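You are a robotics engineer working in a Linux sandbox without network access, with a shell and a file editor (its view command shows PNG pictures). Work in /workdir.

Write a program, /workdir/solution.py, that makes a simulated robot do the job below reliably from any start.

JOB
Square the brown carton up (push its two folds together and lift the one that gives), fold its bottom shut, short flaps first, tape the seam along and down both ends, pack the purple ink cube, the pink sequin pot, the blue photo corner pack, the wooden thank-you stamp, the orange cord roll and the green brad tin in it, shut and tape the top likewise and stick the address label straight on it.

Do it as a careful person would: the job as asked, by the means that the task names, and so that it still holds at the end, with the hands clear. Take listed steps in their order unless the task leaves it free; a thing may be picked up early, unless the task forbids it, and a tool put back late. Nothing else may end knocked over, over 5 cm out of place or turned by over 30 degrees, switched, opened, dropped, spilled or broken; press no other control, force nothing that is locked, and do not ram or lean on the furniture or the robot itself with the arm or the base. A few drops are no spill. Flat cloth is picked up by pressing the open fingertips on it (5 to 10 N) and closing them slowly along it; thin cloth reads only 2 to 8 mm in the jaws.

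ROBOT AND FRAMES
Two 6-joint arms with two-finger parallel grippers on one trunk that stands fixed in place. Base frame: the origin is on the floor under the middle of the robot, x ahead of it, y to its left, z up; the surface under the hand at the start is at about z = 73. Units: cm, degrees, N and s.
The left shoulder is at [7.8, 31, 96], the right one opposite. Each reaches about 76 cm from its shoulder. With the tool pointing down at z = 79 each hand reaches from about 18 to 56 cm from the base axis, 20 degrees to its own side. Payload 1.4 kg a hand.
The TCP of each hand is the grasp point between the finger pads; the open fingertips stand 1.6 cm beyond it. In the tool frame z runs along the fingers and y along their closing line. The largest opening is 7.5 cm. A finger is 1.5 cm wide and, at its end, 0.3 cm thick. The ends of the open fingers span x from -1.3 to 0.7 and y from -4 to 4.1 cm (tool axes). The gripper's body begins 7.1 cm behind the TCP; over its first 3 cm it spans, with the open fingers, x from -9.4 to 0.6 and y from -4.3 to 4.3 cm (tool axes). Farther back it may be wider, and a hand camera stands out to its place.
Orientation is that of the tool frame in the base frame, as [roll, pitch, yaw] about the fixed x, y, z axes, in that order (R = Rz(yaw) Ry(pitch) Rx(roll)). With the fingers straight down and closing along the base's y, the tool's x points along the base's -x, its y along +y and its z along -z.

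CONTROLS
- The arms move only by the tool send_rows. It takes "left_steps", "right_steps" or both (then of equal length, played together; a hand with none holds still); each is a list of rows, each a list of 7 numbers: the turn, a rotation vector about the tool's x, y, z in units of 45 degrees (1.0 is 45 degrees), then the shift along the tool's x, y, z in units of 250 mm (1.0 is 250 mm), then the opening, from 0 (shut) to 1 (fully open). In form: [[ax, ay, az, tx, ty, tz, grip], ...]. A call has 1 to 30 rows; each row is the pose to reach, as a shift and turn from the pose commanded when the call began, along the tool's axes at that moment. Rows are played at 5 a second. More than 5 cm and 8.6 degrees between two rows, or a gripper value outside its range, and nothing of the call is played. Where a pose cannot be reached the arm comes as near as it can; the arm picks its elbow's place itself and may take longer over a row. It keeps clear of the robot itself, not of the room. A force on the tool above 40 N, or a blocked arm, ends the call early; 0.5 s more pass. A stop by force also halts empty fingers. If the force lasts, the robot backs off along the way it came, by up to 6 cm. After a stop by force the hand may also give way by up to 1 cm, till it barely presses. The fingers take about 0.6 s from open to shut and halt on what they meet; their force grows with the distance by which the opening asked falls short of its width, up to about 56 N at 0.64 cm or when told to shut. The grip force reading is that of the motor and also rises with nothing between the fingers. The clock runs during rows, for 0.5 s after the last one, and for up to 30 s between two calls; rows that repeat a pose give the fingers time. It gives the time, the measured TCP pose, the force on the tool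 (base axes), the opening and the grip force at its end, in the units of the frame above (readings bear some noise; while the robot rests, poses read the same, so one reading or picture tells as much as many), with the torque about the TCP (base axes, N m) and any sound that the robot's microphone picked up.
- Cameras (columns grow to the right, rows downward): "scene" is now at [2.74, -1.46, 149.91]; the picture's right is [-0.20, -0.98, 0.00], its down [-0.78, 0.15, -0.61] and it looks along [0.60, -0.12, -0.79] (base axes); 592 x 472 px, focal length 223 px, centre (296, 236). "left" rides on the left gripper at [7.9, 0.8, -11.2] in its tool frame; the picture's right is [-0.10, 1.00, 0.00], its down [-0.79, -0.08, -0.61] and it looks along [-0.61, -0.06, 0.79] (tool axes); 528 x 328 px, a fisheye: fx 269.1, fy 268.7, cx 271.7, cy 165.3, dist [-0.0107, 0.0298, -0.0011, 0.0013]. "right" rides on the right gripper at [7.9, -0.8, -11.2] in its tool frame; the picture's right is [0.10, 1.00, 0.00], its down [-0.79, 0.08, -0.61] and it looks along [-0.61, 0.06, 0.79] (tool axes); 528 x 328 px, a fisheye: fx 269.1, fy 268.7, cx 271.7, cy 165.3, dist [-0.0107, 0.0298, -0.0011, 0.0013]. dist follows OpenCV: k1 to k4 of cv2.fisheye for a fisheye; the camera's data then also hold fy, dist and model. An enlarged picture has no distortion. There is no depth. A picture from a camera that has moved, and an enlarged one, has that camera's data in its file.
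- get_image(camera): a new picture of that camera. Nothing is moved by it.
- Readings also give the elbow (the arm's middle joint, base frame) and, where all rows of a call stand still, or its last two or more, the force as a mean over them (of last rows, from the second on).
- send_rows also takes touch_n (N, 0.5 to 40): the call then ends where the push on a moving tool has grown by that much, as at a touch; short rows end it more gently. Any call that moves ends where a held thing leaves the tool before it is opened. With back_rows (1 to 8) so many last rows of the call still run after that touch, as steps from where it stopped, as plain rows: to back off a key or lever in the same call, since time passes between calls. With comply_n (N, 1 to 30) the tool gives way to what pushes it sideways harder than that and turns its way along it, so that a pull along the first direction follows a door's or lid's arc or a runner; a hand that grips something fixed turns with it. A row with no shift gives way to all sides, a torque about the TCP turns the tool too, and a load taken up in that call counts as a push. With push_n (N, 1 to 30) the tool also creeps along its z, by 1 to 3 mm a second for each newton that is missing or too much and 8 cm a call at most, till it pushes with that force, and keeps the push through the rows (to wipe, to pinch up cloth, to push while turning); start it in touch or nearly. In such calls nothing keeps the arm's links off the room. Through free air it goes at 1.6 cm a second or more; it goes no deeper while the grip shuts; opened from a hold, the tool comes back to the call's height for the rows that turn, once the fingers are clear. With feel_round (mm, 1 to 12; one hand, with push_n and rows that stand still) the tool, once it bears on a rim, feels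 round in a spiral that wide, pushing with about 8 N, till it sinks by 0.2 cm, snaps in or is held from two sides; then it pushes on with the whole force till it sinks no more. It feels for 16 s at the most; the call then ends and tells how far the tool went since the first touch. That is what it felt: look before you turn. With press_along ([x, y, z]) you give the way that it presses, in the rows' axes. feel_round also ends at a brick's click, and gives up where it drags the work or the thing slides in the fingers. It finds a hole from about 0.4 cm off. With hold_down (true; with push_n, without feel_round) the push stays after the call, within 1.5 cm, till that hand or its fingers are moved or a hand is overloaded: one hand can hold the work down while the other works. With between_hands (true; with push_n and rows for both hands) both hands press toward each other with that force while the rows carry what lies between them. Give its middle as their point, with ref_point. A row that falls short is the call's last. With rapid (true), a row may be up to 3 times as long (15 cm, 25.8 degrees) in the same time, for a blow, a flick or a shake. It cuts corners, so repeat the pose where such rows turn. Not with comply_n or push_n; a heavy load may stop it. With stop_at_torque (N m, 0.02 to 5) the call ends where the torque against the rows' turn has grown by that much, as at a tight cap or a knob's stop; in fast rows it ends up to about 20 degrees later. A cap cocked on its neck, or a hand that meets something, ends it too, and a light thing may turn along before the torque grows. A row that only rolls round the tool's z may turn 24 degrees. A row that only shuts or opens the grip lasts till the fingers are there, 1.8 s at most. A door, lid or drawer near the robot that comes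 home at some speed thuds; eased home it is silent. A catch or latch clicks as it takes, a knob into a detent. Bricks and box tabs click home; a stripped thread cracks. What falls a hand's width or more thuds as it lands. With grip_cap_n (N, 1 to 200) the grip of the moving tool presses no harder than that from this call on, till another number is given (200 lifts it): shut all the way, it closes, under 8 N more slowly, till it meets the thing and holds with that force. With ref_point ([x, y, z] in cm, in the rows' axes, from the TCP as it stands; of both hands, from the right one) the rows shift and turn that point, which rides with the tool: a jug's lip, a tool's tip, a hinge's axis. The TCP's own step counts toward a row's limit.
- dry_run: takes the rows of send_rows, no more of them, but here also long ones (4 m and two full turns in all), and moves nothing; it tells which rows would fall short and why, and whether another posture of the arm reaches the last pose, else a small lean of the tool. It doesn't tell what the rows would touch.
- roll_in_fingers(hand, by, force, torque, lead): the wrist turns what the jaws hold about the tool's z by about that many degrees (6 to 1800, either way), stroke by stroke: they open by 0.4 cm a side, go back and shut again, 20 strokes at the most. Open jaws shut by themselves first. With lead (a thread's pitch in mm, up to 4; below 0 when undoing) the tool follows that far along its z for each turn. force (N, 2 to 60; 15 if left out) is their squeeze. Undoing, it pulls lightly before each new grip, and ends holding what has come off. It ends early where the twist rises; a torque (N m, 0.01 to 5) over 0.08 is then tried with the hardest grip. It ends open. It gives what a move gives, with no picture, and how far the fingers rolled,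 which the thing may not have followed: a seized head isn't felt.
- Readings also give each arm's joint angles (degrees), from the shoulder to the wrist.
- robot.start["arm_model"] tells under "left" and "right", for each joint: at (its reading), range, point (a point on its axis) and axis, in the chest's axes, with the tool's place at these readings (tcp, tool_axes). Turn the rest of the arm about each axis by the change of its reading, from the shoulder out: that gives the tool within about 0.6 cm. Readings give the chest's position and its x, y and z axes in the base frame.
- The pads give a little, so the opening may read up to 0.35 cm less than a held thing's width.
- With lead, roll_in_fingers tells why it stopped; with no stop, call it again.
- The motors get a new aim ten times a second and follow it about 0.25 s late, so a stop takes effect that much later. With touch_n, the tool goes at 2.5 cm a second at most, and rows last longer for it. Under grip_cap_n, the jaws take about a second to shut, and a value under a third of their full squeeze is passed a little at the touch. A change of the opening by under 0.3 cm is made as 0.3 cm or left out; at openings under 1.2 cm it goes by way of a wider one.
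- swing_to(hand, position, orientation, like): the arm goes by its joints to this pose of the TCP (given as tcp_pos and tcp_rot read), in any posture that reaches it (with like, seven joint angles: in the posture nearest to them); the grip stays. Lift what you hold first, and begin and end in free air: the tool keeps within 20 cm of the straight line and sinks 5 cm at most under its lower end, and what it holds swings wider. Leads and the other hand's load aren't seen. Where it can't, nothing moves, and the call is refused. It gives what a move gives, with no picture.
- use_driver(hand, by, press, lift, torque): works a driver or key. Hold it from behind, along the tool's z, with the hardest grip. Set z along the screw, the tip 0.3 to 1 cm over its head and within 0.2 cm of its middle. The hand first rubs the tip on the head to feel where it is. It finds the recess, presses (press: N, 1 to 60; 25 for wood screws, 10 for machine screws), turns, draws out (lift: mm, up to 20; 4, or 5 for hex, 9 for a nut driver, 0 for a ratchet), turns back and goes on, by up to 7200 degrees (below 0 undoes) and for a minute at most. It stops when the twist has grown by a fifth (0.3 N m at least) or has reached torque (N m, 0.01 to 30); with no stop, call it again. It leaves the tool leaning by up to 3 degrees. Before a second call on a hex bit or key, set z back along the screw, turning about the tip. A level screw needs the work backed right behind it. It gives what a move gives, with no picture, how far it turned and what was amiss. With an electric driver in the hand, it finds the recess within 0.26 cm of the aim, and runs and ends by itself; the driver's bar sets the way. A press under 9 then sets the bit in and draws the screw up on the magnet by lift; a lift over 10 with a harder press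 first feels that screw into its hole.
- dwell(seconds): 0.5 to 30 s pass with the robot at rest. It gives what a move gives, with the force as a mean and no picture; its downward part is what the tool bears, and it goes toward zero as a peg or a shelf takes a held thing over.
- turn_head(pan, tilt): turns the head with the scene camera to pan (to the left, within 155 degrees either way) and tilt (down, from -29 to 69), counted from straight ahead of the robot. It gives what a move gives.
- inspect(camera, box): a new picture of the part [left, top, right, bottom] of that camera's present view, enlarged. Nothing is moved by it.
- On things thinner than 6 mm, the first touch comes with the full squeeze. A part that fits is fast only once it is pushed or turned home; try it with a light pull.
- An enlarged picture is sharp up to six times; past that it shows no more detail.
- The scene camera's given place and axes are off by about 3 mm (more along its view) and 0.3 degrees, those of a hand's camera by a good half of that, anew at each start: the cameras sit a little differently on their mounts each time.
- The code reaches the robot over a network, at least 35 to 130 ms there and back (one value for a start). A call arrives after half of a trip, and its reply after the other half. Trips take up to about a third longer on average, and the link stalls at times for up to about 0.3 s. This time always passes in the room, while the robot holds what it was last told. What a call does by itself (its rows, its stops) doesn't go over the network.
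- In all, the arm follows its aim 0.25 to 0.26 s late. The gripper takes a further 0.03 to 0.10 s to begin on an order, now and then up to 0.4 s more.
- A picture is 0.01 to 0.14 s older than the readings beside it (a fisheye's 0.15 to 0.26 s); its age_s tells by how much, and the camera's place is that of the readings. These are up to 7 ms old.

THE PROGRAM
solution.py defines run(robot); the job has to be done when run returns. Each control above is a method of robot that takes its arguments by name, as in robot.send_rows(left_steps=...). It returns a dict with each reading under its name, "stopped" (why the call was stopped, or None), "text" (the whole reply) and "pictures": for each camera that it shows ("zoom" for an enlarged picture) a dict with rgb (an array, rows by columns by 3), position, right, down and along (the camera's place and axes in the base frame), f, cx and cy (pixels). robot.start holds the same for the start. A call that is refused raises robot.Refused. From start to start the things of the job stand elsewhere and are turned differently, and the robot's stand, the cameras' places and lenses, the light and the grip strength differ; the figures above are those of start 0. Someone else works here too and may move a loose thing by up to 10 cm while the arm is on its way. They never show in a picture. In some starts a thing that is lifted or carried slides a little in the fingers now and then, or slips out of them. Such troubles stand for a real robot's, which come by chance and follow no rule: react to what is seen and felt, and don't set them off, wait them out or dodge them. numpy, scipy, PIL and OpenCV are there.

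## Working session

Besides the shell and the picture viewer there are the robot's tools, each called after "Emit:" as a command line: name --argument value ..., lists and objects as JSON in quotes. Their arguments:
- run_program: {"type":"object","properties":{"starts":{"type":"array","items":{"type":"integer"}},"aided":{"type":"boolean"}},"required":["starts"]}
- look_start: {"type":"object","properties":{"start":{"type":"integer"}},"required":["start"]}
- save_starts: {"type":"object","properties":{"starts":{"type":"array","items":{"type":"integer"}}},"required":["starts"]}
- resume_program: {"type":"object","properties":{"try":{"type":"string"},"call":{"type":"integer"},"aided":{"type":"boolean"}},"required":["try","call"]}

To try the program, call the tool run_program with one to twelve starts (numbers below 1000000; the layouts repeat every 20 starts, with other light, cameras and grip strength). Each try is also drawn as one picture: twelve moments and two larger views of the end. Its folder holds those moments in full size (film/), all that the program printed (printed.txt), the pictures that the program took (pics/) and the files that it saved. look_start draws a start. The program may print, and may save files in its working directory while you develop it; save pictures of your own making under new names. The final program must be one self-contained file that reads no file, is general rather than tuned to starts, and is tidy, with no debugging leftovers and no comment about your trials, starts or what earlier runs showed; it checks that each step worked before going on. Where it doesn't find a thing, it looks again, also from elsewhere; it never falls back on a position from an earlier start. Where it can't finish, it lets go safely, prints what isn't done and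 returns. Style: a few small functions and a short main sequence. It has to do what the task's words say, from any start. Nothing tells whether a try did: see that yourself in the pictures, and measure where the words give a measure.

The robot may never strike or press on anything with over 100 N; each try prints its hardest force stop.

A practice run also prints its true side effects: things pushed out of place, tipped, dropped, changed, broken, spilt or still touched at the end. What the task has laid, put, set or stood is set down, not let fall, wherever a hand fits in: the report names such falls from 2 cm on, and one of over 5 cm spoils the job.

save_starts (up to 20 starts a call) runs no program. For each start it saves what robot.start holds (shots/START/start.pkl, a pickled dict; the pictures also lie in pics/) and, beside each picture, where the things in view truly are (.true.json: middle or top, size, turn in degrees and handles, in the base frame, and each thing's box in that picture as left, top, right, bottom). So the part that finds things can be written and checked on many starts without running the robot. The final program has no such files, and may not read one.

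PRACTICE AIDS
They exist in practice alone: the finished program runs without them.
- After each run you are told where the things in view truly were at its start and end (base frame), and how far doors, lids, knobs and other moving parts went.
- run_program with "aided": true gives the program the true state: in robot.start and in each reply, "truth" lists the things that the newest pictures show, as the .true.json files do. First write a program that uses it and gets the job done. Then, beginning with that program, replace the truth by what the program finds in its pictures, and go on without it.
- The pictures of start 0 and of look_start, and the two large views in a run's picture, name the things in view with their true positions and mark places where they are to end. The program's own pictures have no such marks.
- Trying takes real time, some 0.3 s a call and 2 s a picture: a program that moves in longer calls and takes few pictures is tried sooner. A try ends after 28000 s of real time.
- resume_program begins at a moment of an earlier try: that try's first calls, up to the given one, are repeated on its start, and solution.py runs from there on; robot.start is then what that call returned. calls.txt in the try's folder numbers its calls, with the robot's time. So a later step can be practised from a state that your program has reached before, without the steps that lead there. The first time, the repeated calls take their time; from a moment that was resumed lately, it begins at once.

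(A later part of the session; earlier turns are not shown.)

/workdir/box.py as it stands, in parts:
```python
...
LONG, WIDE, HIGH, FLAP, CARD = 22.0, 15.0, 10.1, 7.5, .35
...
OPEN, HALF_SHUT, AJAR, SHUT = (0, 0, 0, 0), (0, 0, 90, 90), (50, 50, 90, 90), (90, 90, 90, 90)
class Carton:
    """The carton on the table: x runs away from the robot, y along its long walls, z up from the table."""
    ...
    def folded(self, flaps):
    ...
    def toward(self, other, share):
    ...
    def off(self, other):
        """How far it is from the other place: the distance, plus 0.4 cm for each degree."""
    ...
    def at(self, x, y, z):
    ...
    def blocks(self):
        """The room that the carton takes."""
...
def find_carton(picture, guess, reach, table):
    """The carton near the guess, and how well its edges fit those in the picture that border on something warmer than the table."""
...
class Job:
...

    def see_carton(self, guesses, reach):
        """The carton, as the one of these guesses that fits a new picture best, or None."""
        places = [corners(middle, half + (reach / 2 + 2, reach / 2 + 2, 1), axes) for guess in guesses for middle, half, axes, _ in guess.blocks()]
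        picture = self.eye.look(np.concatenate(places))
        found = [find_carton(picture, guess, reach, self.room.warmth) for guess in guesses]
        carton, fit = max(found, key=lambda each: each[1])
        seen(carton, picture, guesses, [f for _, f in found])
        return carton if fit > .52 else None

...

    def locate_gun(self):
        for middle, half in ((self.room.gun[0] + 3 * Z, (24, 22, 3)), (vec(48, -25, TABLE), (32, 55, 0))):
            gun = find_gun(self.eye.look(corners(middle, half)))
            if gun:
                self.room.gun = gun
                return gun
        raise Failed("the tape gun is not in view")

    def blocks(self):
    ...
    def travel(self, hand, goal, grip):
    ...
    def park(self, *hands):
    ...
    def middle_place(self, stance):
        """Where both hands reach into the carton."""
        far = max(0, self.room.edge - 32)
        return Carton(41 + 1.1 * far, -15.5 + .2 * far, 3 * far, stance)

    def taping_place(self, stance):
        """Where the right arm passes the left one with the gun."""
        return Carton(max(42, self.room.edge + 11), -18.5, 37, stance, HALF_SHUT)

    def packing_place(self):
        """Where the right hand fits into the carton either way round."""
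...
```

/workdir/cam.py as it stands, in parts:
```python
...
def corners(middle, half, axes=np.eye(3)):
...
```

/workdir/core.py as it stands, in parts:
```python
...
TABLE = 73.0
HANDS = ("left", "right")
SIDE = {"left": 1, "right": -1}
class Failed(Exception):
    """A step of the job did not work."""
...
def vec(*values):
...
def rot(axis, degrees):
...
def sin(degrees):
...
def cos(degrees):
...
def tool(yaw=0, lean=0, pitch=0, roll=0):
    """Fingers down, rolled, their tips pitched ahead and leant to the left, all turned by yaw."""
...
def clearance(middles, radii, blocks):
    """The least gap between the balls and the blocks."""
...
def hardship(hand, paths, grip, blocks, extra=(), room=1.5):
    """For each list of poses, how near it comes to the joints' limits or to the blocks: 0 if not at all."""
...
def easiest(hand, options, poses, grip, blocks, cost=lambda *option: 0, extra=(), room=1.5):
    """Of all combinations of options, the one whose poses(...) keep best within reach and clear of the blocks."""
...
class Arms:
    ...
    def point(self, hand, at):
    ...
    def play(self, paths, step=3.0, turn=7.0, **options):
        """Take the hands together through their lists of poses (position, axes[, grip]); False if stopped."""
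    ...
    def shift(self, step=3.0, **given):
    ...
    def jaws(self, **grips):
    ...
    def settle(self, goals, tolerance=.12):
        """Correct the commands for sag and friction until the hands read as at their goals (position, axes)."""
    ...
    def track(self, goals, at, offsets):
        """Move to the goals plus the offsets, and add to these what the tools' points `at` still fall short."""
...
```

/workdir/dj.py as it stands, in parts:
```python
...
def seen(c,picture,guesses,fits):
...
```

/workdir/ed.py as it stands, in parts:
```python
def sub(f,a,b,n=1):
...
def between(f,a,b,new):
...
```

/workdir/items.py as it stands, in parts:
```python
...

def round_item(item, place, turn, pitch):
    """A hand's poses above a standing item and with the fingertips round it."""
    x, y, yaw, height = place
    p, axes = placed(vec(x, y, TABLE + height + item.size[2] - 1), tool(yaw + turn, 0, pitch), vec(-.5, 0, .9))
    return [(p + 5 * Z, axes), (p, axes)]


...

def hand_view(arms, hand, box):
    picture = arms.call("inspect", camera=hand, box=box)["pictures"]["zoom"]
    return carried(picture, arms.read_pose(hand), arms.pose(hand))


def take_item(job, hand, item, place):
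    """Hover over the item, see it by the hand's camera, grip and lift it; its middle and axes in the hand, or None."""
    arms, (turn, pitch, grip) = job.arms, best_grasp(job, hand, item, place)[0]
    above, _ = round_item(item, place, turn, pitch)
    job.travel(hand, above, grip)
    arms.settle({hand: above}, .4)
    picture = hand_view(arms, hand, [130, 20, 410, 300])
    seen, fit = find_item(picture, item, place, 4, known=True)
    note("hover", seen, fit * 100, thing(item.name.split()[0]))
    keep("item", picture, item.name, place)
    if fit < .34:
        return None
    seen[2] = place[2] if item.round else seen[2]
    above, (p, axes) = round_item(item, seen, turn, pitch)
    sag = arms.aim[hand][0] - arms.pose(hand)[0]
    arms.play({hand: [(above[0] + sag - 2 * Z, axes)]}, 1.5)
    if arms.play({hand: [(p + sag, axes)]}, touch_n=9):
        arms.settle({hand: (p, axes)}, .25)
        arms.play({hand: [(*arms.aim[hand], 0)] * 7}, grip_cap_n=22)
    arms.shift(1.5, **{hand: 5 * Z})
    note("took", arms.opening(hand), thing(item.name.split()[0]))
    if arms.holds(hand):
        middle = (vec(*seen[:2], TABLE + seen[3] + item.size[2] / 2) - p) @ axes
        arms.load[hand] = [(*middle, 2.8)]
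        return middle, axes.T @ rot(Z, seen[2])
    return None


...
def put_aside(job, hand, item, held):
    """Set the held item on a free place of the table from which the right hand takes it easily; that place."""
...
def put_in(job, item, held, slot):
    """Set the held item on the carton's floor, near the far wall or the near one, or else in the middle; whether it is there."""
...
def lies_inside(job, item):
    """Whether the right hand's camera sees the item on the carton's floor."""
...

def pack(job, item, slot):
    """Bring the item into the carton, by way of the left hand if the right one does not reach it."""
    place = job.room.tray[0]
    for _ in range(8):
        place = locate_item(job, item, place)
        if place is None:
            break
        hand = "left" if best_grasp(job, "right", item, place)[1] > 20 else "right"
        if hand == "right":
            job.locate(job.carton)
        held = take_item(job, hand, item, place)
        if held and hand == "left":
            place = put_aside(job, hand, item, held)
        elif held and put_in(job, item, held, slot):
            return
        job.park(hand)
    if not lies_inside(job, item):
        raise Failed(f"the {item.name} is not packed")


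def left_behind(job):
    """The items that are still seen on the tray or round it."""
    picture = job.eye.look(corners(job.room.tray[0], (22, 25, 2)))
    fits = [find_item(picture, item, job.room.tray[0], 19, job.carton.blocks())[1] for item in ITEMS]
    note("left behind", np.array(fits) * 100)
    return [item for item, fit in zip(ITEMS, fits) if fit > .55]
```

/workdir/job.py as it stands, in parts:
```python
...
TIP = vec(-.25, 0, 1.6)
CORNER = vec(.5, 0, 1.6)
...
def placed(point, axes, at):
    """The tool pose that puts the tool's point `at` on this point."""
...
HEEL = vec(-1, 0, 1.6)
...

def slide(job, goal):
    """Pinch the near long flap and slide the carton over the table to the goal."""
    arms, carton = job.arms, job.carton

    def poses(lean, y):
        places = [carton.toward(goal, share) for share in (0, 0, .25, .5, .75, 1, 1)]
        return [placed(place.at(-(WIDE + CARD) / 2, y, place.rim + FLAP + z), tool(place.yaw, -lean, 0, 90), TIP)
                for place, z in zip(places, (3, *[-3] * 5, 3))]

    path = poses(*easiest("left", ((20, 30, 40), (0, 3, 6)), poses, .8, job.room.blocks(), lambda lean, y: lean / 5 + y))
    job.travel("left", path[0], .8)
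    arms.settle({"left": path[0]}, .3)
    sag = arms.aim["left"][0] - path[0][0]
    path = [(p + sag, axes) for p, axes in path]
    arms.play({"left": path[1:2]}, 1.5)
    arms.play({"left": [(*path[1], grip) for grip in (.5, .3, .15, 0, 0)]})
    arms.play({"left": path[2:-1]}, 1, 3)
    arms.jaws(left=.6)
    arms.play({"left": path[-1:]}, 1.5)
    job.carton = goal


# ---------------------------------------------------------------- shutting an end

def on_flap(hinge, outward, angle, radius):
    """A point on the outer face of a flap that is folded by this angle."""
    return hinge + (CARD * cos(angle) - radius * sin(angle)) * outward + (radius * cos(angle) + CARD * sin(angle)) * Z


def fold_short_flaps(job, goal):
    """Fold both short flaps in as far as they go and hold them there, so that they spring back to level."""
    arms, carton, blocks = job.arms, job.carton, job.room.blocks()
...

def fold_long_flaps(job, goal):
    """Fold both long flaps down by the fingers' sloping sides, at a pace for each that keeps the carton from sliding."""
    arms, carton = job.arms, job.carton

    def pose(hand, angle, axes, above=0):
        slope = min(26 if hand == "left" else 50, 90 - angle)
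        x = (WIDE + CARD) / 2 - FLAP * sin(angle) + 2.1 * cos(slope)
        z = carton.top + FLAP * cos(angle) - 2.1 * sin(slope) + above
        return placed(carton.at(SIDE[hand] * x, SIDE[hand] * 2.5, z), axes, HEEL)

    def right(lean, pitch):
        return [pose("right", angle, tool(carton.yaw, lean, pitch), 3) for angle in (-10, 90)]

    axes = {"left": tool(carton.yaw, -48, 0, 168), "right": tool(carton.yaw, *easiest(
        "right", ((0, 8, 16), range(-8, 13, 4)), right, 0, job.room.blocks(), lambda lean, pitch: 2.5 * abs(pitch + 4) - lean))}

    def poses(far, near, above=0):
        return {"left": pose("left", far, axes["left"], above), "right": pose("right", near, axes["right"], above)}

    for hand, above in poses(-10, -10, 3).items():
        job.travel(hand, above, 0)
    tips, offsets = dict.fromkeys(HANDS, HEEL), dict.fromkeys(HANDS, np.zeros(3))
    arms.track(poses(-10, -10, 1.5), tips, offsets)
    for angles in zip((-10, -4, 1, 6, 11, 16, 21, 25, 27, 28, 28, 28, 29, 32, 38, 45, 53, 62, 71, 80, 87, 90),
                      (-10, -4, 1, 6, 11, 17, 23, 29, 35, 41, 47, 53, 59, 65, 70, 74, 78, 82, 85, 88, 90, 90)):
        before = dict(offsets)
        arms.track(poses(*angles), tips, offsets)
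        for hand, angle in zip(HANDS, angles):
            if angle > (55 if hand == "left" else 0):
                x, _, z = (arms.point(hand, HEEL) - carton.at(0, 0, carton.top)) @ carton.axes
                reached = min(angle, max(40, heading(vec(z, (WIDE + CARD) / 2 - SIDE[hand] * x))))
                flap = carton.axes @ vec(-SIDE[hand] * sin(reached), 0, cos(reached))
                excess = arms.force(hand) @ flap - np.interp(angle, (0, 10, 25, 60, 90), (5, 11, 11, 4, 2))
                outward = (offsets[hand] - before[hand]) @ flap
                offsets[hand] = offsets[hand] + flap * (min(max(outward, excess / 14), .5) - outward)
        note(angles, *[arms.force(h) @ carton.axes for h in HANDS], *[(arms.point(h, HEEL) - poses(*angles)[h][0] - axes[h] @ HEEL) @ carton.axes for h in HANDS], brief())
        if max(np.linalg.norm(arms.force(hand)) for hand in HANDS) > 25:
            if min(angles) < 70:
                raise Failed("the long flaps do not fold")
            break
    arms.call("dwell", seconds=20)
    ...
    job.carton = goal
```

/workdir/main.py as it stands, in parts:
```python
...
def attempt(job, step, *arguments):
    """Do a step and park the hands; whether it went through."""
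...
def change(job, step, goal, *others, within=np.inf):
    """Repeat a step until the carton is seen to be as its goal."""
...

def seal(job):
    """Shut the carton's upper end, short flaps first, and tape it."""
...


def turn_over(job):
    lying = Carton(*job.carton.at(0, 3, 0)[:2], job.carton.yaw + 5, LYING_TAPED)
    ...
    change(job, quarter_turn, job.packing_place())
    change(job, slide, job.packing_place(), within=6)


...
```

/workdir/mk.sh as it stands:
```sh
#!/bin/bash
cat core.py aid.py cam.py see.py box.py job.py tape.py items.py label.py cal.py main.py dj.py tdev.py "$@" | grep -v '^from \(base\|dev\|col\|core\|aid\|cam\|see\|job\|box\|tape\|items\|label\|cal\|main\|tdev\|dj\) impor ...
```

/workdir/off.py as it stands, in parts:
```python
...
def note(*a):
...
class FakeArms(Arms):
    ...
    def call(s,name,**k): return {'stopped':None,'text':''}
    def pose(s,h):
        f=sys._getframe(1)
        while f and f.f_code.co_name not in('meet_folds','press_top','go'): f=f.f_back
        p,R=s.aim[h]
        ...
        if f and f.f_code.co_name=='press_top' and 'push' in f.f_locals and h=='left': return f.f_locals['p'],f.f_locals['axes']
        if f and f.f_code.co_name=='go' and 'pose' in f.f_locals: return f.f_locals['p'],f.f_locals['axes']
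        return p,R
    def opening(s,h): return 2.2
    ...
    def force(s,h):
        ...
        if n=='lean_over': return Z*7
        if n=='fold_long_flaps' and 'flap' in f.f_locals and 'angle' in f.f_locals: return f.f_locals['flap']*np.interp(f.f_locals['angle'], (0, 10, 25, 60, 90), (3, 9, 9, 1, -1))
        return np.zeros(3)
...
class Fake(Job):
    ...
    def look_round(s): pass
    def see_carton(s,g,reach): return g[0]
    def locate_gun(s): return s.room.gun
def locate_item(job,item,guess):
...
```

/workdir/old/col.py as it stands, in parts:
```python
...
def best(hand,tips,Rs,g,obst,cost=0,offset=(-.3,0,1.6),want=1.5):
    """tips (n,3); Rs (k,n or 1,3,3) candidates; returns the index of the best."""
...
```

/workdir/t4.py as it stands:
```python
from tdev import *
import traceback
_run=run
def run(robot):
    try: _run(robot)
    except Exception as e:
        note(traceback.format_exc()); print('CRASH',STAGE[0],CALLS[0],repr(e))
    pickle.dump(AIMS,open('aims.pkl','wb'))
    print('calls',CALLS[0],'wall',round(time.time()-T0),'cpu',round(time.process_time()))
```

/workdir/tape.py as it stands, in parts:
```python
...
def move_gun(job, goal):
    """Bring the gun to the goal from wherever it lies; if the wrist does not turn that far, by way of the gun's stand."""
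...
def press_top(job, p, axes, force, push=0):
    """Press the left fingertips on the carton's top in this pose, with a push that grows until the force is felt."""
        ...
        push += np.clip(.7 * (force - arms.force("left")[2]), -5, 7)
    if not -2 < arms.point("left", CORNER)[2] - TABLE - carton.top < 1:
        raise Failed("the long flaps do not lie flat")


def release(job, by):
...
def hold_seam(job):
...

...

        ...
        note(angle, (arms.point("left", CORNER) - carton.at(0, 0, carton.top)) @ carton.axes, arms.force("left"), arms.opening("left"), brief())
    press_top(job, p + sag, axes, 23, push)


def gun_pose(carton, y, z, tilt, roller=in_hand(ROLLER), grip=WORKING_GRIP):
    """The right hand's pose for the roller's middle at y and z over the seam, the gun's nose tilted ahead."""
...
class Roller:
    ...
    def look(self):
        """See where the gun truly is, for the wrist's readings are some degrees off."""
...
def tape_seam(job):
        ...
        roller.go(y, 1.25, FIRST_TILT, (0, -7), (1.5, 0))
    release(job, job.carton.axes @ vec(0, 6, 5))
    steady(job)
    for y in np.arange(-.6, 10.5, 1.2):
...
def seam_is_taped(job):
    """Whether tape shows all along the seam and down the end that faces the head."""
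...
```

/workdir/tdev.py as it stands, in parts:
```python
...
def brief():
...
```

```bash
cd /workdir && sed -n '463,500p' runs/103_start1/log.txt | cut -c1-200; grep -h "set \[\|left it" runs/103_start1/log.txt | cut -c1-140; sed -n 190,236p runs/103_start1/log.txt | cut -c1-190
```

```text
[740] ==== stick_label wall 3255 cpu 60
[741]  C[49.0, -13.1, 78.2] yaw-52 tilt90 btf=90 w 87.5
[741] carton (4, 360) [ 42.6 -18.3] 38.1 skew 2.7 fit [74.] moved [-0.   0.  -0.3] err [-0.4 -0.5  0.1]
[742] easiest left (15, 0) margin 8.0 gap 2.1
[746] pinched [55.7, 11.1, 81.0] yaw -80.0 tilt 0 z [80.5, 81.6] [51.4 10.3 81.2] [-1.4  0.4  3.7]
[747] lifted [51.0, 10.5, 86.2] yaw -81.0 tilt 30 z [83.7, 88.8] [47.3  9.5 88.4]
[751] pose [ 0.4  0.4  0.  -2.  -1.7 -1.4] 91.6
[751] held label [ 41.4 -21.1  90. ] -53.2 -53.3 40.4 [41.8, -20.8, 89.7] yaw -142.0 tilt 41 z [86.2, 93.3]
[752] laid [40.5, -20.4, 84.4] yaw -141.0 tilt 0 z [83.5, 85.3] [ 40.1 -20.3  83.4] -51.9 [-0.6  1.1  2.9] [-6.4  7.   1.2]
[752] easiest right (35, 16) margin 14.0 gap 5.5
[752] TIGHT way right 0.5 23
[757] touch r 0.3 0.1 84.5 [ 0.2 -0.3  0.8]
[758] touch r 0.6 0.2 84.3 [-0.6  0.1  1. ]
[759] touch r 0.9 0.3 83.9 [-1.  -0.6  0. ]
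[760] touch r 1.2 0.2 83.7 [ 0.2 -0.6  3.8]
[761] touch r 1.5 0.0 83.7 [ 3.2 -2.5  7.8]
[762] pressed [40.4, -20.4, 84.4] yaw -141.0 tilt 0 z [83.5, 85.3] [ 1.8 -5.4 12. ]
[764] let go [40.3, -20.2, 83.5] yaw -141.0 tilt 0 z [83.5, 83.5] [ 1.6 -0.2 -0.6]
[769]  C[48.9, -13.1, 78.2] yaw-52 tilt90 btf=90 w 87.5
[769] carton (4, 360) [ 42.4 -18.2] 38.0 skew 2.1 fit [74.] moved [-0.1  0.1 -0.1] err [-0.4 -0.4  0. ]
[770] label [ 39.6 -20.5 -51. ] 96.1473 [40.3, -20.2, 83.5] yaw -141.0 tilt 0 z [83.5, 83.5]
[770] ==== tidy_up wall 3432 cpu 62
[771] easiest right (0, (18, 0), 0) margin 32.0 gap 5.1
[775] gun 2.2 [-1.6 -1.   2.3] [35.2, -63.4, 75.9] yaw 26.0 tilt 0 z [73.0, 78.8] [ 34.6 -63.8  73. ] 26.0
[396] set [-0.2  0.1  1.3] [ 0.  -1.1 -0.5] [30.7, 8.9, 74.3] yaw -150.0 tilt 0 z [73.1, 75.5] C[49.8, -24.1, 78.2] -87.0 90 
[399] left it [30.7, 8.9, 74.2] yaw -150.0 tilt 0 z [73.0, 75.4]
[413] set [ 1.8 -0.1  0.1] [ 1.9 -0.3 -1.5] [47.1, -18.8, 76.2] yaw 104.0 tilt 33 z [73.9, 78.5] C[50.4, -24.0, 78.2] -85.0 90 f90 b90
[416] left it [47.5, -18.1, 74.9] yaw 105.0 tilt 0 z [73.7, 76.1]
[428] set [0.1 0.1 0.4] [ 0.1 -1.  -0.3] [30.8, 8.8, 74.4] yaw -140.0 tilt 0 z [73.0, 75.8] C[50.8, -23.8, 78.2] -84.0 90 
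[431] left it [30.8, 8.8, 74.4] yaw -140.0 tilt 0 z [73.0, 75.8]
[445] set [-0.2 -0.  -0.7] [ 0.2 -0.2 -0.7] [42.4, -31.7, 75.7] yaw -150.0 tilt 19 z [73.6, 77.7] C[50.8, -23.8, 78.2] -84.0 90 b90 f90
[448] left it [42.4, -31.8, 75.1] yaw -150.0 tilt 0 z [73.7, 76.5]
[465] set [ 0.3  0.4 -0.2] [ 2.1 -0.5  0.5] [41.7, -21.5, 75.6] yaw 99.0 tilt 27 z [73.4, 77.9] C[50.8, -23.8, 78.2] -84.0 90 b90 f90
[468] left it [41.7, -20.7, 75.0] yaw 98.0 tilt 0 z [73.7, 76.3]
[481] set [-0.   0.1  0.8] [ 0.6 -1.3  1.6] [30.5, 8.8, 74.3] yaw -151.0 tilt 0 z [73.0, 75.6] C[50.8, -23.8, 78.2] -84.0 90 
[484] left it [30.5, 8.8, 74.3] yaw -151.0 tilt 0 z [73.0, 75.6]
[499] set [-0.1  0.1 -1.1] [-0.9  0.  -0.2] [46.9, -28.1, 75.5] yaw -87.0 tilt 24 z [73.3, 77.8] C[50.8, -23.8, 78.2] -84.0 90 f90 b90
[502] left it [47.3, -28.3, 75.0] yaw -79.0 tilt 0 z [73.7, 76.3]
[514] set [ 0.   0.2 -0.2] [ 0.8 -0.9  0.1] [31.0, 9.0, 74.5] yaw -130.0 tilt 0 z [73.0, 76.1] C[50.8, -23.8, 78.2] -84.0 90 
[517] left it [31.0, 9.0, 74.5] yaw -130.0 tilt 0 z [73.0, 76.0]
[532] set [ 0.4  0.3 -1.1] [-0.5  0.3  1.7] [47.1, -23.8, 75.5] yaw -169.0 tilt 22 z [73.3, 77.8] C[51.0, -24.4, 78.2] -84.0 90 f90 b90
[535] left it [47.6, -23.6, 74.9] yaw -168.0 tilt 0 z [73.4, 76.4]
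[549] set [-0.1 -0.4 -1.1] [-1.7 -0.9  3.9] [42.1, -26.9, 75.1] yaw -52.0 tilt 23 z [73.1, 77.2] C[51.0, -24.4, 78.3] -84.0 90 b90 f90
[552] left it [42.2, -27.1, 74.5] yaw -54.0 tilt 0 z [73.4, 75.6]
[342] carton (2, 280) [ 44.1 -16.8] 47.1 skew -2.9 fit [75. 76.] moved [ 0.1 -0.1  1.6] err [-0.2 -0.4  0.1]
[343] tape seen [8.5 8.4 8.3 8.4 8.4 8.4 8.4 8.5 8.3 8.4 8.4 8.4 8.4 8.4 8.3 8.2 8.4 8.4 8.2 8.4 8.3 3.8 4.2 4.5]
[343] ==== turn_over wall 1398 cpu 27
[343] ==== quarter_turn wall 1398 cpu 27
[343] easiest left (55, -12) margin 16.0 gap 3.2
[343] easiest right (45, 50) margin -20.0 gap 9.8
[346] -1.5 [-1.2  0.7  0.5] [ 2.2 -1.4  0.1] [-0.8 12.8  0.2] [  0.3 -13.3   0.2] C[39.0, -22.0, 85.6] -43.0 90 f90
[347] 0.0 [-3.5  3.5 -0.1] [ 4.4 -3.4  0.1] [-0.8 11.5 -0. ] [  0.4 -11.9   0.3] C[39.3, -22.3, 85.6] -42.0 90 f90
[348] 0.0 [-7.9  8.2 -0.3] [ 8.8 -7.6  1.2] [-0.6 11.4  0.1] [  0.6 -11.6   0.3] C[39.3, -22.2, 85.6] -42.0 90 f90
[349] -0.2 [-5.5  4.2 -1.1] [ 4.2 -4.6 -0.7] [-0.6 11.4  0.2] [  0.6 -11.7   0.4] C[39.4, -22.2, 85.7] -42.0 90 f90
[350] -0.0 [-5.9  4.9 -2.2] [ 7.5 -7.7 -0.3] [-0.6 11.4  0.1] [  0.8 -11.7   0. ] C[39.5, -22.2, 87.2] -41.0 96 f90
[351] -0.0 [-6.1  4.5 -2.1] [ 6.7 -5.8 -1.3] [-0.7 11.3  0.1] [  0.8 -11.7   0. ] C[39.8, -21.8, 91.8] -41.0 120 f90
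[352] 0.0 [-6.4  5.2 -1.8] [ 5.3 -3.9 -2. ] [-0.9 11.1  0.7] [  0.6 -11.9  -0.1] C[41.4, -19.6, 95.0] -40.0 177 f90
[353] 0.1 [-5.1  2.7  0.2] [ 8.3 -6.3 -0.7] [-0.9 11.1  0.2] [  0.6 -11.9  -0. ] C[40.3, -19.2, 94.8] -38.0 178 f90
[354] 0.2 [-4.4  4.3 -0.9] [ 9.5 -6.6 -1.9] [-0.9 11.1  0.3] [  0.7 -11.9  -0.1] C[39.4, -18.8, 94.8] -36.0 177 f90
[355] 0.2 [-7.5  5.  -0.8] [ 4.5 -4.7  0.3] [-0.7 11.3  0. ] [  0.5 -11.6   0.2] C[40.3, -17.0, 92.8] -37.0 177 f90
[356] 0.3 [-7.7  4.7  0.7] [ 7.5 -6.1 -0.1] [-0.7 11.4 -0.2] [  0.3 -11.5   0.2] C[41.5, -15.5, 89.8] -37.0 177 f90
[357] 0.3 [-7.8  5.1 -0.1] [ 7.3 -5.8 -0.4] [-0.8 11.4 -0.3] [  0.4 -11.6   0.1] C[42.0, -15.0, 88.7] -37.0 179 f90
[358] 0.3 [-9.8  5.8  2.7] [ 7.5 -6.   2.6] [-1.1 11.2  0.2] [  0.4 -11.7   0.4] C[42.3, -14.9, 88.5] -36.0 180 f90
[359] 0.2 [-9.9  6.3  2.5] [ 9.4 -9.2  4.8] [-1.1 11.2  0.3] [  0.5 -11.7   0.6] C[42.3, -14.9, 88.5] -36.0 180 f90
[360] 0.2 [-0.7  0.9 -0.3] [-0.8 -0.1 -0.1] [-1.2 11.6 -0.3] [  0.5 -11.8   0.3] C[42.1, -14.7, 88.5] -36.0 180 f90
[361] -4 [ 0.9 -0.7 -0.9] [-3.2  1.9  0.4] [-0.8 15.6 -0.1] [  0.5 -15.7   0.5] C[42.1, -14.7, 88.5] -36.0 180 f90
[364]  C[42.1, -14.7, 88.5] yaw-36 tilt180 w 90.0
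[364] carton (3, 0) [ 41.8 -15.2] 53.3 skew 2.8 fit [83. 41. 60.] moved [-0.1 -0.4  1.3] err [-0.3 -0.5 -0.7]
[364] ==== quarter_turn wall 1485 cpu 29
[364] easiest left (45, -12) margin 13.0 gap 0.7
[364] easiest right (45, 50) margin -3.0 gap 4.4
[364] TIGHT way left 0.7 23
[368] -1.5 [-1.5  0.5  0.9] [ 2.4 -1.6 -0.4] [-0.8 12.9  0.4] [  0.4 -13.2   0. ] C[42.1, -14.7, 88.5] -36.0 180 
[369] 0.0 [-3.3  2.3  0.7] [ 4.3 -3.2  0.2] [-0.8 11.5  0.2] [  0.5 -11.8   0.1] C[42.1, -14.7, 88.5] -36.0 180 
[370] 0.0 [-9.7  8.5  3. ] [ 8.1 -5.7 -0.1] [-0.8 11.3  0.3] [  0.6 -11.7   0.1] C[42.1, -14.7, 88.6] -35.0 180 
[371] -0.2 [-6.1  4.   0. ] [ 5.1 -4.5  1. ] [-0.8 11.3  0.3] [  0.6 -11.7   0.1] C[42.1, -14.7, 88.6] -35.0 180 
[372] -0.0 [-6.7  6.4 -1.6] [ 9.6 -4.4 -1.6] [-0.9 11.3 -0.1] [  0.5 -11.6  -0.2] C[42.5, -13.9, 89.1] -35.0 173 
[373] -0.1 [-7.   4.9 -1.7] [ 9.3 -5.  -1.5] [-0.8 11.3  0.1] [  0.4 -11.7  -0.2] C[44.1, -12.0, 89.1] -35.0 151 
[374] -0.1 [-6.2  8.3 -0.2] [ 6.7 -8.7 -0.8] [-0.7 11.3  0.3] [  0.5 -11.6  -0.3] C[44.3, -15.4, 80.0] -53.0 77 
[375] -0.2 [-7.2 10.   0.4] [ 3.8 -8.8 -1.7] [-0.5 11.4  0.3] [  0.4 -11.6  -0.1] C[45.1, -19.6, 81.0] -70.0 84 
[376] -0.3 [-4.5 11.1  0.7] [ 1.9 -8.7 -1.3] [-0.5 11.5  0.3] [  0.4 -11.5   0.1] C[44.7, -24.4, 81.3] -86.0 85 
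[377] -0.4 [-2.8  8.   0. ] [-0.2 -6.3 -0.7] [-0.6 11.4  0.3] [  0.1 -11.5   0.4] C[46.6, -24.3, 79.5] -87.0 86 
[378] -0.3 [-4.7  9.9 -0.7] [-0.7 -7.6 -0.3] [-0.5 11.4  0.2] [  0.1 -11.5   0.4] C[48.7, -24.2, 78.9] -87.0 86 
[379] -0.3 [-4.4 10.6  0.2] [-0.4 -7.6  1.2] [-0.6 11.3  0.3] [  0.3 -11.5   0.4] C[49.5, -24.0, 78.3] -87.0 89 
[380] -0.3 [-4.5 10.   2.2] [ 0.4 -6.9  2.6] [-0.8 11.3  0.6] [  0.4 -11.6   0.6] C[49.8, -24.0, 78.2] -87.0 90 
[381] -0.3 [-1.7 11.4  6.2] [ 0.1 -8.6  5.1] [-0.8 11.3  1.1] [  0.7 -11.5   1.1] C[49.8, -24.0, 78.2] -87.0 90 
[382] -0.3 [2.5 2.2 5.3] [-0.9  1.8  0.7] [-0.8 11.4  1. ] [  0.7 -12.1   0.5] C[49.8, -24.1, 78.2] -87.0 90 
[383] -4 [ 2.2 -1.1 -0.3] [-1.2  1.7  0.7] [-0.8 15.4 -0.1] [  0.5 -15.8   0.4] C[49.8, -24.1, 78.2] -87.0 90 
[386]  C[49.8, -24.1, 78.2] yaw-87 tilt90 w 87.5
[386] carton (4, 0) [ 41.7 -25.3] 4.2 skew 2.5 fit [84. 51.] moved [-0.3 -0.3 -2.8] err [-0.5 -0.8  1.2]
[386] ==== pack_all wall 1575 cpu 31
```

```bash
cd /workdir && cat ed.py && cat > /tmp/e1.py <<'E'
import sys; sys.path.insert(0,'/workdir')
from ed import *
between('job.py','def slide(job, goal):','# ---------------------------------------------------------------- shutting an end','''def slide(job, goal):
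    """Pinch a long flap, from above if it stands and from its end if it is ajar, and slide the carton to the goal."""
    arms, carton = job.arms, job.carton
    ajar = carton.flaps[0]
    places, grip = [carton.toward(goal, share) for share in (0, 0, .25, .5, .75, 1, 1)], .5 if ajar else .8

    def poses(side, lean, y, roll):
        flap = rot(Y, -side * ajar)
        pinch = vec(side * (WIDE + CARD) / 2, y, carton.rim) + flap @ Z * (5.6 if ajar else 4.5)
        axes = flap @ tool(0, -lean, 0, roll)
        back = -5 * axes @ Z if ajar else 6 * Z
        return [placed(place.at(*pinch + out * back), place.axes @ axes, TIP) for place, out in zip(places, (1, 0, 0, 0, 0, 0, 1))]

    options = ((-1, 1), (55, 65, 75), (8.8,), (90, -90)) if ajar else ((-1,), (20, 30, 40, 50), (0, 3, 6), (90,))
    path = poses(*easiest("left", options, poses, grip, job.room.blocks(), lambda side, lean, y, roll: lean / 5 + y))
    job.travel("left", path[0], grip)
    job.confirm()
    arms.settle({"left": path[0]}, .3)
    sag = arms.aim["left"][0] - path[0][0]
    path = [(p + sag, axes) for p, axes in path]
    arms.play({"left": path[1:2]}, 1.5)
    arms.play({"left": [(*path[1], grip) for grip in (.4, .3, .15, 0, 0)]})
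    note("pinch", arms.opening("left"), arms.force("left"), brief())
    arms.play({"left": path[2:-1]}, 1, 3)
    note("slid", arms.opening("left"), arms.force("left"), brief())
    arms.jaws(left=grip - .2)
    arms.play({"left": path[-1:]}, 1.5)
    job.carton = goal


''')
s=open('job.py').read()
s=s[:s.index('def fold_long_flaps')]+'''def fold_long_flaps(job, goal):
    """Fold both long flaps down together under the fingers' sloping sides, so that the carton does not slide, and hold them a while."""
    arms, carton = job.arms, job.carton

    def pose(hand, angle, above, lean, pitch, roll):
        slope = min(26, 90 - angle)
        x = (WIDE + CARD) / 2 - FLAP * sin(angle) + 2.1 * cos(slope)
        z = carton.top + FLAP * cos(angle) - 2.1 * sin(slope) + above
        return placed(carton.at(SIDE[hand] * x, SIDE[hand] * 2, z), tool(carton.yaw, -SIDE[hand] * lean, pitch, roll + 180 * (hand == "left")), HEEL)

    slants = {hand: easiest(hand, ((48, 52, 56), range(0, 13, 4), (-6, -12, -18, -24)),
                            lambda *slant: [pose(hand, angle, above, *slant) for angle, above in ((-10, 2), (90, 0))],
                            0, job.room.blocks(), lambda lean, pitch, roll: lean / 2 + 4 * pitch + abs(roll + 12)) for hand in HANDS}

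    def poses(angle, above=0):
        return {hand: pose(hand, angle, above, *slants[hand]) for hand in HANDS}

    for hand, above in poses(-10, 2.5).items():
        job.travel(hand, above, 0)
    job.confirm()
    tips, offsets = dict.fromkeys(HANDS, HEEL), dict.fromkeys(HANDS, np.zeros(3))
    arms.track(poses(-10, 1.3), tips, offsets)
    for angle in (-10, -4, 1, 6, 11, 16, 21, 27, 34, 41, 47, 53, 60, 68, 76, 83, 88, 90):
        before = dict(offsets)
        arms.track(poses(angle), tips, offsets)
        for hand in HANDS * (angle > 55):
            flap = carton.axes @ vec(-SIDE[hand] * sin(angle), 0, cos(angle))
            excess = arms.force(hand) @ flap - np.interp(angle, (60, 90), (4, 2))
            outward = (offsets[hand] - before[hand]) @ flap
            offsets[hand] = offsets[hand] + flap * (min(max(outward, excess / 14), .5) - outward)
        note(angle, *[arms.force(h) @ carton.axes for h in HANDS], *[(arms.point(h, HEEL) - poses(angle)[h][0] - poses(angle)[h][1] @ HEEL) @ carton.axes for h in HANDS], brief())
        if max(np.linalg.norm(arms.force(hand)) for hand in HANDS) > 25:
            if angle < 75:
                raise Failed("the long flaps do not fold")
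            break
    arms.call("dwell", seconds=20)
    for way_back in ((80, .5), (62, 1), (40, 2)):
        arms.play({hand: [back] for hand, back in poses(*way_back).items()}, 1.5)
        note("back", arms.force("left"), arms.force("right"), brief())
    job.carton = goal
'''
open('job.py','w').write(s)
sub('box.py','return Carton(41 + 1.1 * far, -15.5 + .2 * far, 3 * far, stance)','return Carton(41 + 1.1 * far, -15.5 + .5 * far, 3 + 1.8 * far, stance)')
sub('box.py','-18.5, 37, stance, HALF_SHUT)','-18.5, 37, stance)')
between('box.py','    def see_carton(self','    def locate_gun','''    def look_at_carton(self, guesses, reach):
        return self.eye.look(np.concatenate([corners(middle, half + (reach / 2 + 2, reach / 2 + 2, 1), axes)
                                             for guess in guesses for middle, half, axes, _ in guess.blocks()]))

    def locate(self, *guesses, reach=12):
        """Find the carton as the one of these guesses that fits a new picture best."""
        for reach in (reach, 22):
            picture = self.look_at_carton(guesses, reach)
            found = [find_carton(picture, guess, reach, self.room.warmth) for guess in guesses]
            carton, fit = max(found, key=lambda each: each[1])
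            seen(carton, picture, guesses, [f for _, f in found])
            if fit > .52:
                self.carton = carton
                return
        raise Failed("the carton is not in view")

    def confirm(self):
        """See that the carton has stayed where it was while the hands came."""
        picture = self.look_at_carton([self.carton], 12)
        (_, here), (carton, there) = (find_carton(picture, self.carton, reach, self.room.warmth) for reach in (.5, 12))
        seen(carton, picture, [self.carton], [there]); note("confirm", here * 100, there * 100)
        if there > max(.52, here + .05) and carton.off(self.carton) > 3.5:
            raise Failed("the carton has been moved")

''')
between('main.py','def seal(job):','def turn_over','''def bring(job, place, within):
    change(job, slide, place.folded(job.carton.flaps), within=within)


def seal(job):
    """Shut the carton's upper end, short flaps first, and tape it."""
    stance, job.first_end = job.carton.stance, 0
    for step, flaps in ((fold_short_flaps, HALF_SHUT), (fold_long_flaps, AJAR)):
        bring(job, job.middle_place(stance), 4)
        change(job, step, job.carton.folded(flaps))
    for _ in range(8):
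        if job.carton.flaps == AJAR:
            bring(job, job.taping_place(stance), 3)
        move_gun(job, job.gun_stand)
        done = attempt(job, hold_and_tape)
        job.locate(job.carton)
        if done and seam_is_taped(job):
            return
    raise Failed("the seam is not taped")


''')
sub('main.py','change(job, slide, job.packing_place(), within=6)','bring(job, job.packing_place(), 6)')
sub('tape.py','''    release(job, job.carton.axes @ vec(0, 6, 5))
''','''    job.carton = job.carton.folded(SHUT)
    release(job, job.carton.axes @ vec(0, 6, 5))
''')
sub('tape.py','''    if not -2 < arms.point("left", CORNER)[2] - TABLE - carton.top < 1:
        raise Failed("the long flaps do not lie flat")
''','')
sub('tape.py','''    press_top(job, p + sag, axes, 23, push)
''','''    press_top(job, p + sag, axes, 23, push)
    if not -2 < arms.point("left", CORNER)[2] - TABLE - carton.top < 1:
        raise Failed("the long flaps do not lie flat")
''')
sub('off.py','    def see_carton(s,g,reach): return g[0]\n','    def locate(s,*g,reach=0): s.carton=g[0]\n    def confirm(s): pass\n')
sub('off.py',"np.interp(f.f_locals['angle'], (0, 10, 25, 60, 90), (3, 9, 9, 1, -1))","-1")
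E
python3 /tmp/e1.py && ./mk.sh t4.py && time python3 off.py -v 0 1 9 16 | grep -i "==\|slide\|fold_\|stand_up\|FAILED"
```

```text
def sub(f,a,b,n=1):
    s=open(f).read(); assert s.count(a)>=1,(f,a); open(f,'w').write(s.replace(a,b) if n==0 else s.replace(a,b,n))
def between(f,a,b,new):
    s=open(f).read(); i=s.index(a); j=s.index(b,i) if b else len(s); open(f,'w').write(s[:i]+new+s[j:])
== layout 0 edge 37.05 flat [ 56.02 -20.12] 5 fit 0.86
   6stand_up/stand_up: easiest l (40, 20, 2.5) m21 g4.2
   8fold_short_flaps/fold_short_flaps: easiest l (0,) m23 g2.6
   8fold_short_flaps/fold_short_flaps: easiest r (12,) m14 g1.2
   9fold_long_flaps/fold_long_flaps: easiest l (56, 0, -18) m14 g15.7
   9fold_long_flaps/fold_long_flaps: easiest r (48, 4, -12) m8 g16.7
   10slide/slide: easiest l (-1, 55, 8.8, 90) m20 g13.3
   shut and tape the bottom: FAILED the seam is not taped
   8fold_short_flaps/fold_short_flaps hands 1.6 [45. -5. 87.] [ 48. -21.  87.]
== layout 1 edge 25.8 flat [ 41.01 -13.07] -16 fit 0.86
   6stand_up/stand_up: easiest l (40, 28, 2.5) m26 g2.2
   8fold_short_flaps/fold_short_flaps: easiest l (0,) m29 g2.7
   8fold_short_flaps/fold_short_flaps: easiest r (4,) m12 g2.1
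   9fold_long_flaps/fold_long_flaps: easiest l (56, 0, -24) m16 g13.6
   9fold_long_flaps/fold_long_flaps: easiest r (48, 0, -12) m13 g10.8
   10slide/slide: easiest l (1, 55, 8.8, 90) m41 g9.0
   shut and tape the bottom: FAILED the seam is not taped
   8fold_short_flaps/fold_short_flaps hands 1.6 [41. -7. 87.] [ 41. -24.  87.]
== layout 9 edge 32.3 flat [ 55.78 -14.52] -22 fit 0.86
   6stand_up/stand_up: easiest l (40, 20, 2.5) m25 g4.8
   8fold_short_flaps/fold_short_flaps: easiest l (0,) m29 g2.6
   8fold_short_flaps/fold_short_flaps: easiest r (4,) m11 g2.1
   9fold_long_flaps/fold_long_flaps: easiest l (52, 0, -24) m14 g14.4
   9fold_long_flaps/fold_long_flaps: easiest r (48, 0, -12) m12 g11.2
   10slide/slide: easiest l (1, 55, 8.8, 90) m41 g9.8
   shut and tape the bottom: FAILED the seam is not taped
   8fold_short_flaps/fold_short_flaps hands 1.6 [41. -9. 93.] [ 42. -22.  93.]
== layout 16 edge 20.05 flat [ 33.1  -10.14] 6 fit 0.87
   6stand_up/stand_up: easiest l (40, 28, 2.5) m26 g1.7
   8fold_short_flaps/fold_short_flaps: easiest l (0,) m29 g2.7
   8fold_short_flaps/fold_short_flaps: easiest r (4,) m12 g2.1
   9fold_long_flaps/fold_long_flaps: easiest l (56, 0, -24) m16 g14.9
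   9fold_long_flaps/fold_long_flaps: easiest r (48, 0, -12) m13 g10.8
   10slide/slide: easiest l (1, 55, 8.8, 90) m41 g9.0
   shut and tape the bottom: FAILED the seam is not taped
   8fold_short_flaps/fold_short_flaps hands 1.6 [41. -7. 87.] [ 41. -24.  87.]
real	0m12.136s
user	0m22.839s
sys	0m0.785s
```

```bash
cd /workdir && cat > /tmp/e1.py <<'E'
import sys; sys.path.insert(0,'/workdir')
from ed import *
sub('off.py',"not in('meet_folds','press_top','go')","not in('meet_folds','press_top','go','hold_seam')")
sub('off.py',"        if f and f.f_code.co_name=='go'","        if f and f.f_code.co_name=='hold_seam' and 'push' in f.f_locals and h=='left': return f.f_locals['p'],f.f_locals['axes']\n        if f and f.f_code.co_name=='go'")
between('items.py','def round_item','def hand_view','''def round_item(item, place, turn, pitch, lean=0):
    """A hand's poses above a standing item and with the fingertips round it."""
    x, y, yaw, height = place
    p, axes = placed(vec(x, y, TABLE + height + item.size[2] - 1), tool(yaw + turn, lean, pitch), vec(-.5, 0, .9))
    return [(p + 5 * rot(Z, yaw + turn) @ rot(X, lean) @ Z, axes), (p, axes)]


def best_grasp(job, hand, item, place):
    """The slant (turn, pitch, lean) and the opening with which the hand best takes the item, and how hard that is."""
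    def poses(slack, *slant):
        return round_item(item, place, *slant)

    def opening(slack, turn):
        return item.size[int(turn % 180 == 0)] + slack

    def cost(slack, turn, pitch, lean):
        p, axes = poses(slack, turn, pitch, lean)[1]
        fingers = [(x, s * (opening(slack, turn) / 2 + .4), z) for s in (1, -1) for x, z in ((.2, 1.2), (-.7, 1.2), (.2, -.5), (-1.6, -.5))]
        gap = clearance(p + np.array(fingers) @ axes.T, .4, job.neighbours) if job.neighbours else 1
        return abs(pitch) / 2 + abs(lean) * 1.5 + 8 * opening(0, turn) - 5 * slack + 25 * max(0, .8 - gap)

    options = (2.6, 1.6), range(-180, 180, 15 if item.round else 90), range(-10, 41 if hand == "left" else 21, 5), (0, -7, 7, -14, 14)
    slack, *slant = easiest(hand, options, poses, .85, job.blocks(), cost)
    return slant, opening(slack, slant[0]) / 7.5, hardship(hand, [poses(slack, *slant)], .85, job.blocks())[0] + abs(slant[2])


''')
sub('items.py','arms, (turn, pitch, grip) = job.arms, best_grasp(job, hand, item, place)[0]','arms, (slant, grip, _) = job.arms, best_grasp(job, hand, item, place)')
sub('items.py','above, _ = round_item(item, place, turn, pitch)','above, _ = round_item(item, place, *slant)')
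sub('items.py','above, (p, axes) = round_item(item, seen, turn, pitch)','above, (p, axes) = round_item(item, seen, *slant)')
sub('items.py','arms.play({hand: [(above[0] + sag - 2 * Z, axes)]}, 1.5)','arms.play({hand: [(p + (above[0] - p) * .6 + sag, axes)]}, 1.5)')
sub('items.py','arms.shift(1.5, **{hand: 5 * Z})\n    note("took"','arms.shift(1.5, **{hand: above[0] - p})\n    note("took"')
sub('items.py','return middle, axes.T @ rot(Z, seen[2])','return middle, tool(slant[0], 0, slant[1]).T')
sub('items.py','best_grasp(job, "right", item, place)[1] > 20','best_grasp(job, "right", item, place)[2] > 20')
between('items.py','def pack(job','def left_behind','''def pack(job, item, slot):
    """Bring the item into the carton, by way of the left hand if the right one does not reach it."""
    place = job.room.tray[0]
    for _ in range(8):
        place = locate_item(job, item, place)
        if place is None:
            if lies_inside(job, item):
                return
            break
        hand = "left" if best_grasp(job, "right", item, place)[2] > 20 else "right"
        if hand == "right":
            job.locate(job.carton)
        held = take_item(job, hand, item, place)
        if held and hand == "left":
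            place = put_aside(job, hand, item, held)
        elif held and put_in(job, item, held, slot):
            return
        job.park(hand)
    raise Failed(f"the {item.name} is not packed")


''')
E
python3 /tmp/e1.py && ./mk.sh t4.py && time python3 off.py 0 1 6 16 17 18
```

```text
== layout 0 edge 37.05 flat [ 56.02 -20.12] 5 fit 0.86
   5square_up/make_room: easiest l (16, 50, 0) m8 g0.1
   13tape/steady: easiest l (8.5, -80, 28, -60) m44 g1.2
   31tape/steady: easiest l (8.5, -110, 36, -180) m19 g1.3
   5square_up/touch_down l room 0.2 [53. -8. 74.] 0
   5square_up/make_room l room 0.2 [53. -8. 74.] 0
   8fold_short_flaps/fold_short_flaps hands 1.6 [45. -5. 87.] [ 48. -21.  87.]
   26fold_short_flaps/fold_short_flaps hands 1.6 [45. -7. 85.] [ 48. -19.  85.]
== layout 1 edge 25.8 flat [ 41.01 -13.07] -16 fit 0.86
   13tape/steady: easiest l (8.5, -70, 36, -60) m61 g1.6
   31tape/steady: easiest l (8.5, -90, 44, -30) m53 g1.6
   8fold_short_flaps/fold_short_flaps hands 1.6 [41. -7. 87.] [ 41. -24.  87.]
   13tape/tape_seam gun 1.0 [39. -4. 87.] [ 27.   1. 104.]
   13tape/release gun 1.2 [39. -4. 87.] [ 27.   1. 113.]
   26fold_short_flaps/fold_short_flaps hands 1.7 [41. -7. 80.] [ 41. -24.  80.]
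   31tape/tape_seam gun 1.8 [40. -5. 82.] [27.  1. 97.]
   31tape/release gun 1.8 [40. -5. 82.] [ 27.   1. 106.]
== layout 6 edge 19.8 flat [ 35.55 -14.54] 12 fit 0.81
   13tape/steady: easiest l (8.5, -70, 36, -60) m61 g1.6
   31tape/steady: easiest l (8.5, -90, 44, -30) m53 g1.6
   8fold_short_flaps/fold_short_flaps hands 1.6 [41. -9. 93.] [ 41. -22.  93.]
   13tape/tape_seam gun 1.0 [39. -4. 87.] [ 27.   1. 104.]
   13tape/release gun 1.2 [39. -4. 87.] [ 27.   1. 113.]
   26fold_short_flaps/fold_short_flaps hands 1.7 [41. -9. 85.] [ 41. -22.  85.]
   31tape/tape_seam gun 1.8 [40. -5. 82.] [27.  1. 97.]
   31tape/release gun 1.8 [40. -5. 82.] [ 27.   1. 106.]
== layout 16 edge 20.05 flat [ 33.1  -10.14] 6 fit 0.87
   13tape/steady: easiest l (8.5, -70, 36, -60) m61 g1.6
   31tape/steady: easiest l (8.5, -90, 44, -30) m53 g1.6
   8fold_short_flaps/fold_short_flaps hands 1.6 [41. -7. 87.] [ 41. -24.  87.]
   13tape/tape_seam gun 1.0 [39. -4. 87.] [ 27.   1. 104.]
   13tape/release gun 1.2 [39. -4. 87.] [ 27.   1. 113.]
   26fold_short_flaps/fold_short_flaps hands 1.7 [41. -9. 85.] [ 41. -22.  85.]
   31tape/tape_seam gun 1.8 [40. -5. 82.] [27.  1. 97.]
   31tape/release gun 1.8 [40. -5. 82.] [ 27.   1. 106.]
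   33tidy_up/lay_gun r room -0.4 [ 30. -45.  80.] 1
   33tidy_up/park r room 0.0 [ 29. -45.  81.] 1
== layout 17 edge 20.05 flat [ 35.1  -25.02] -16 fit 0.79
   13tape/steady: easiest l (8.5, -70, 36, -60) m61 g1.6
   31tape/steady: easiest l (8.5, -90, 44, -30) m53 g1.6
   5square_up/pop_open r room 0.3 [ 31. -42.  81.] 1
   8fold_short_flaps/fold_short_flaps hands 1.6 [41. -9. 93.] [ 41. -22.  93.]
   13tape/tape_seam gun 1.0 [39. -4. 87.] [ 27.   1. 104.]
   13tape/release gun 1.2 [39. -4. 87.] [ 27.   1. 113.]
   26fold_short_flaps/fold_short_flaps hands 1.7 [41. -9. 85.] [ 41. -22.  85.]
   31tape/tape_seam gun 1.8 [40. -5. 82.] [27.  1. 97.]
   31tape/release gun 1.8 [40. -5. 82.] [ 27.   1. 106.]
== layout 18 edge 19.8 flat [ 35.58 -11.97] 0 fit 0.85
   13tape/steady: easiest l (8.5, -70, 36, -60) m61 g1.6
   31tape/steady: easiest l (8.5, -90, 44, -30) m53 g1.6
   8fold_short_flaps/fold_short_flaps hands 1.6 [41. -9. 93.] [ 41. -22.  93.]
   13tape/tape_seam gun 1.0 [39. -4. 87.] [ 27.   1. 104.]
   13tape/release gun 1.2 [39. -4. 87.] [ 27.   1. 113.]
   26fold_short_flaps/fold_short_flaps hands 1.7 [41. -9. 85.] [ 41. -22.  85.]
   31tape/tape_seam gun 1.8 [40. -5. 82.] [27.  1. 97.]
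   31tape/release gun 1.8 [40. -5. 82.] [ 27.   1. 106.]
real	0m55.023s
user	1m40.345s
sys	0m1.397s
```

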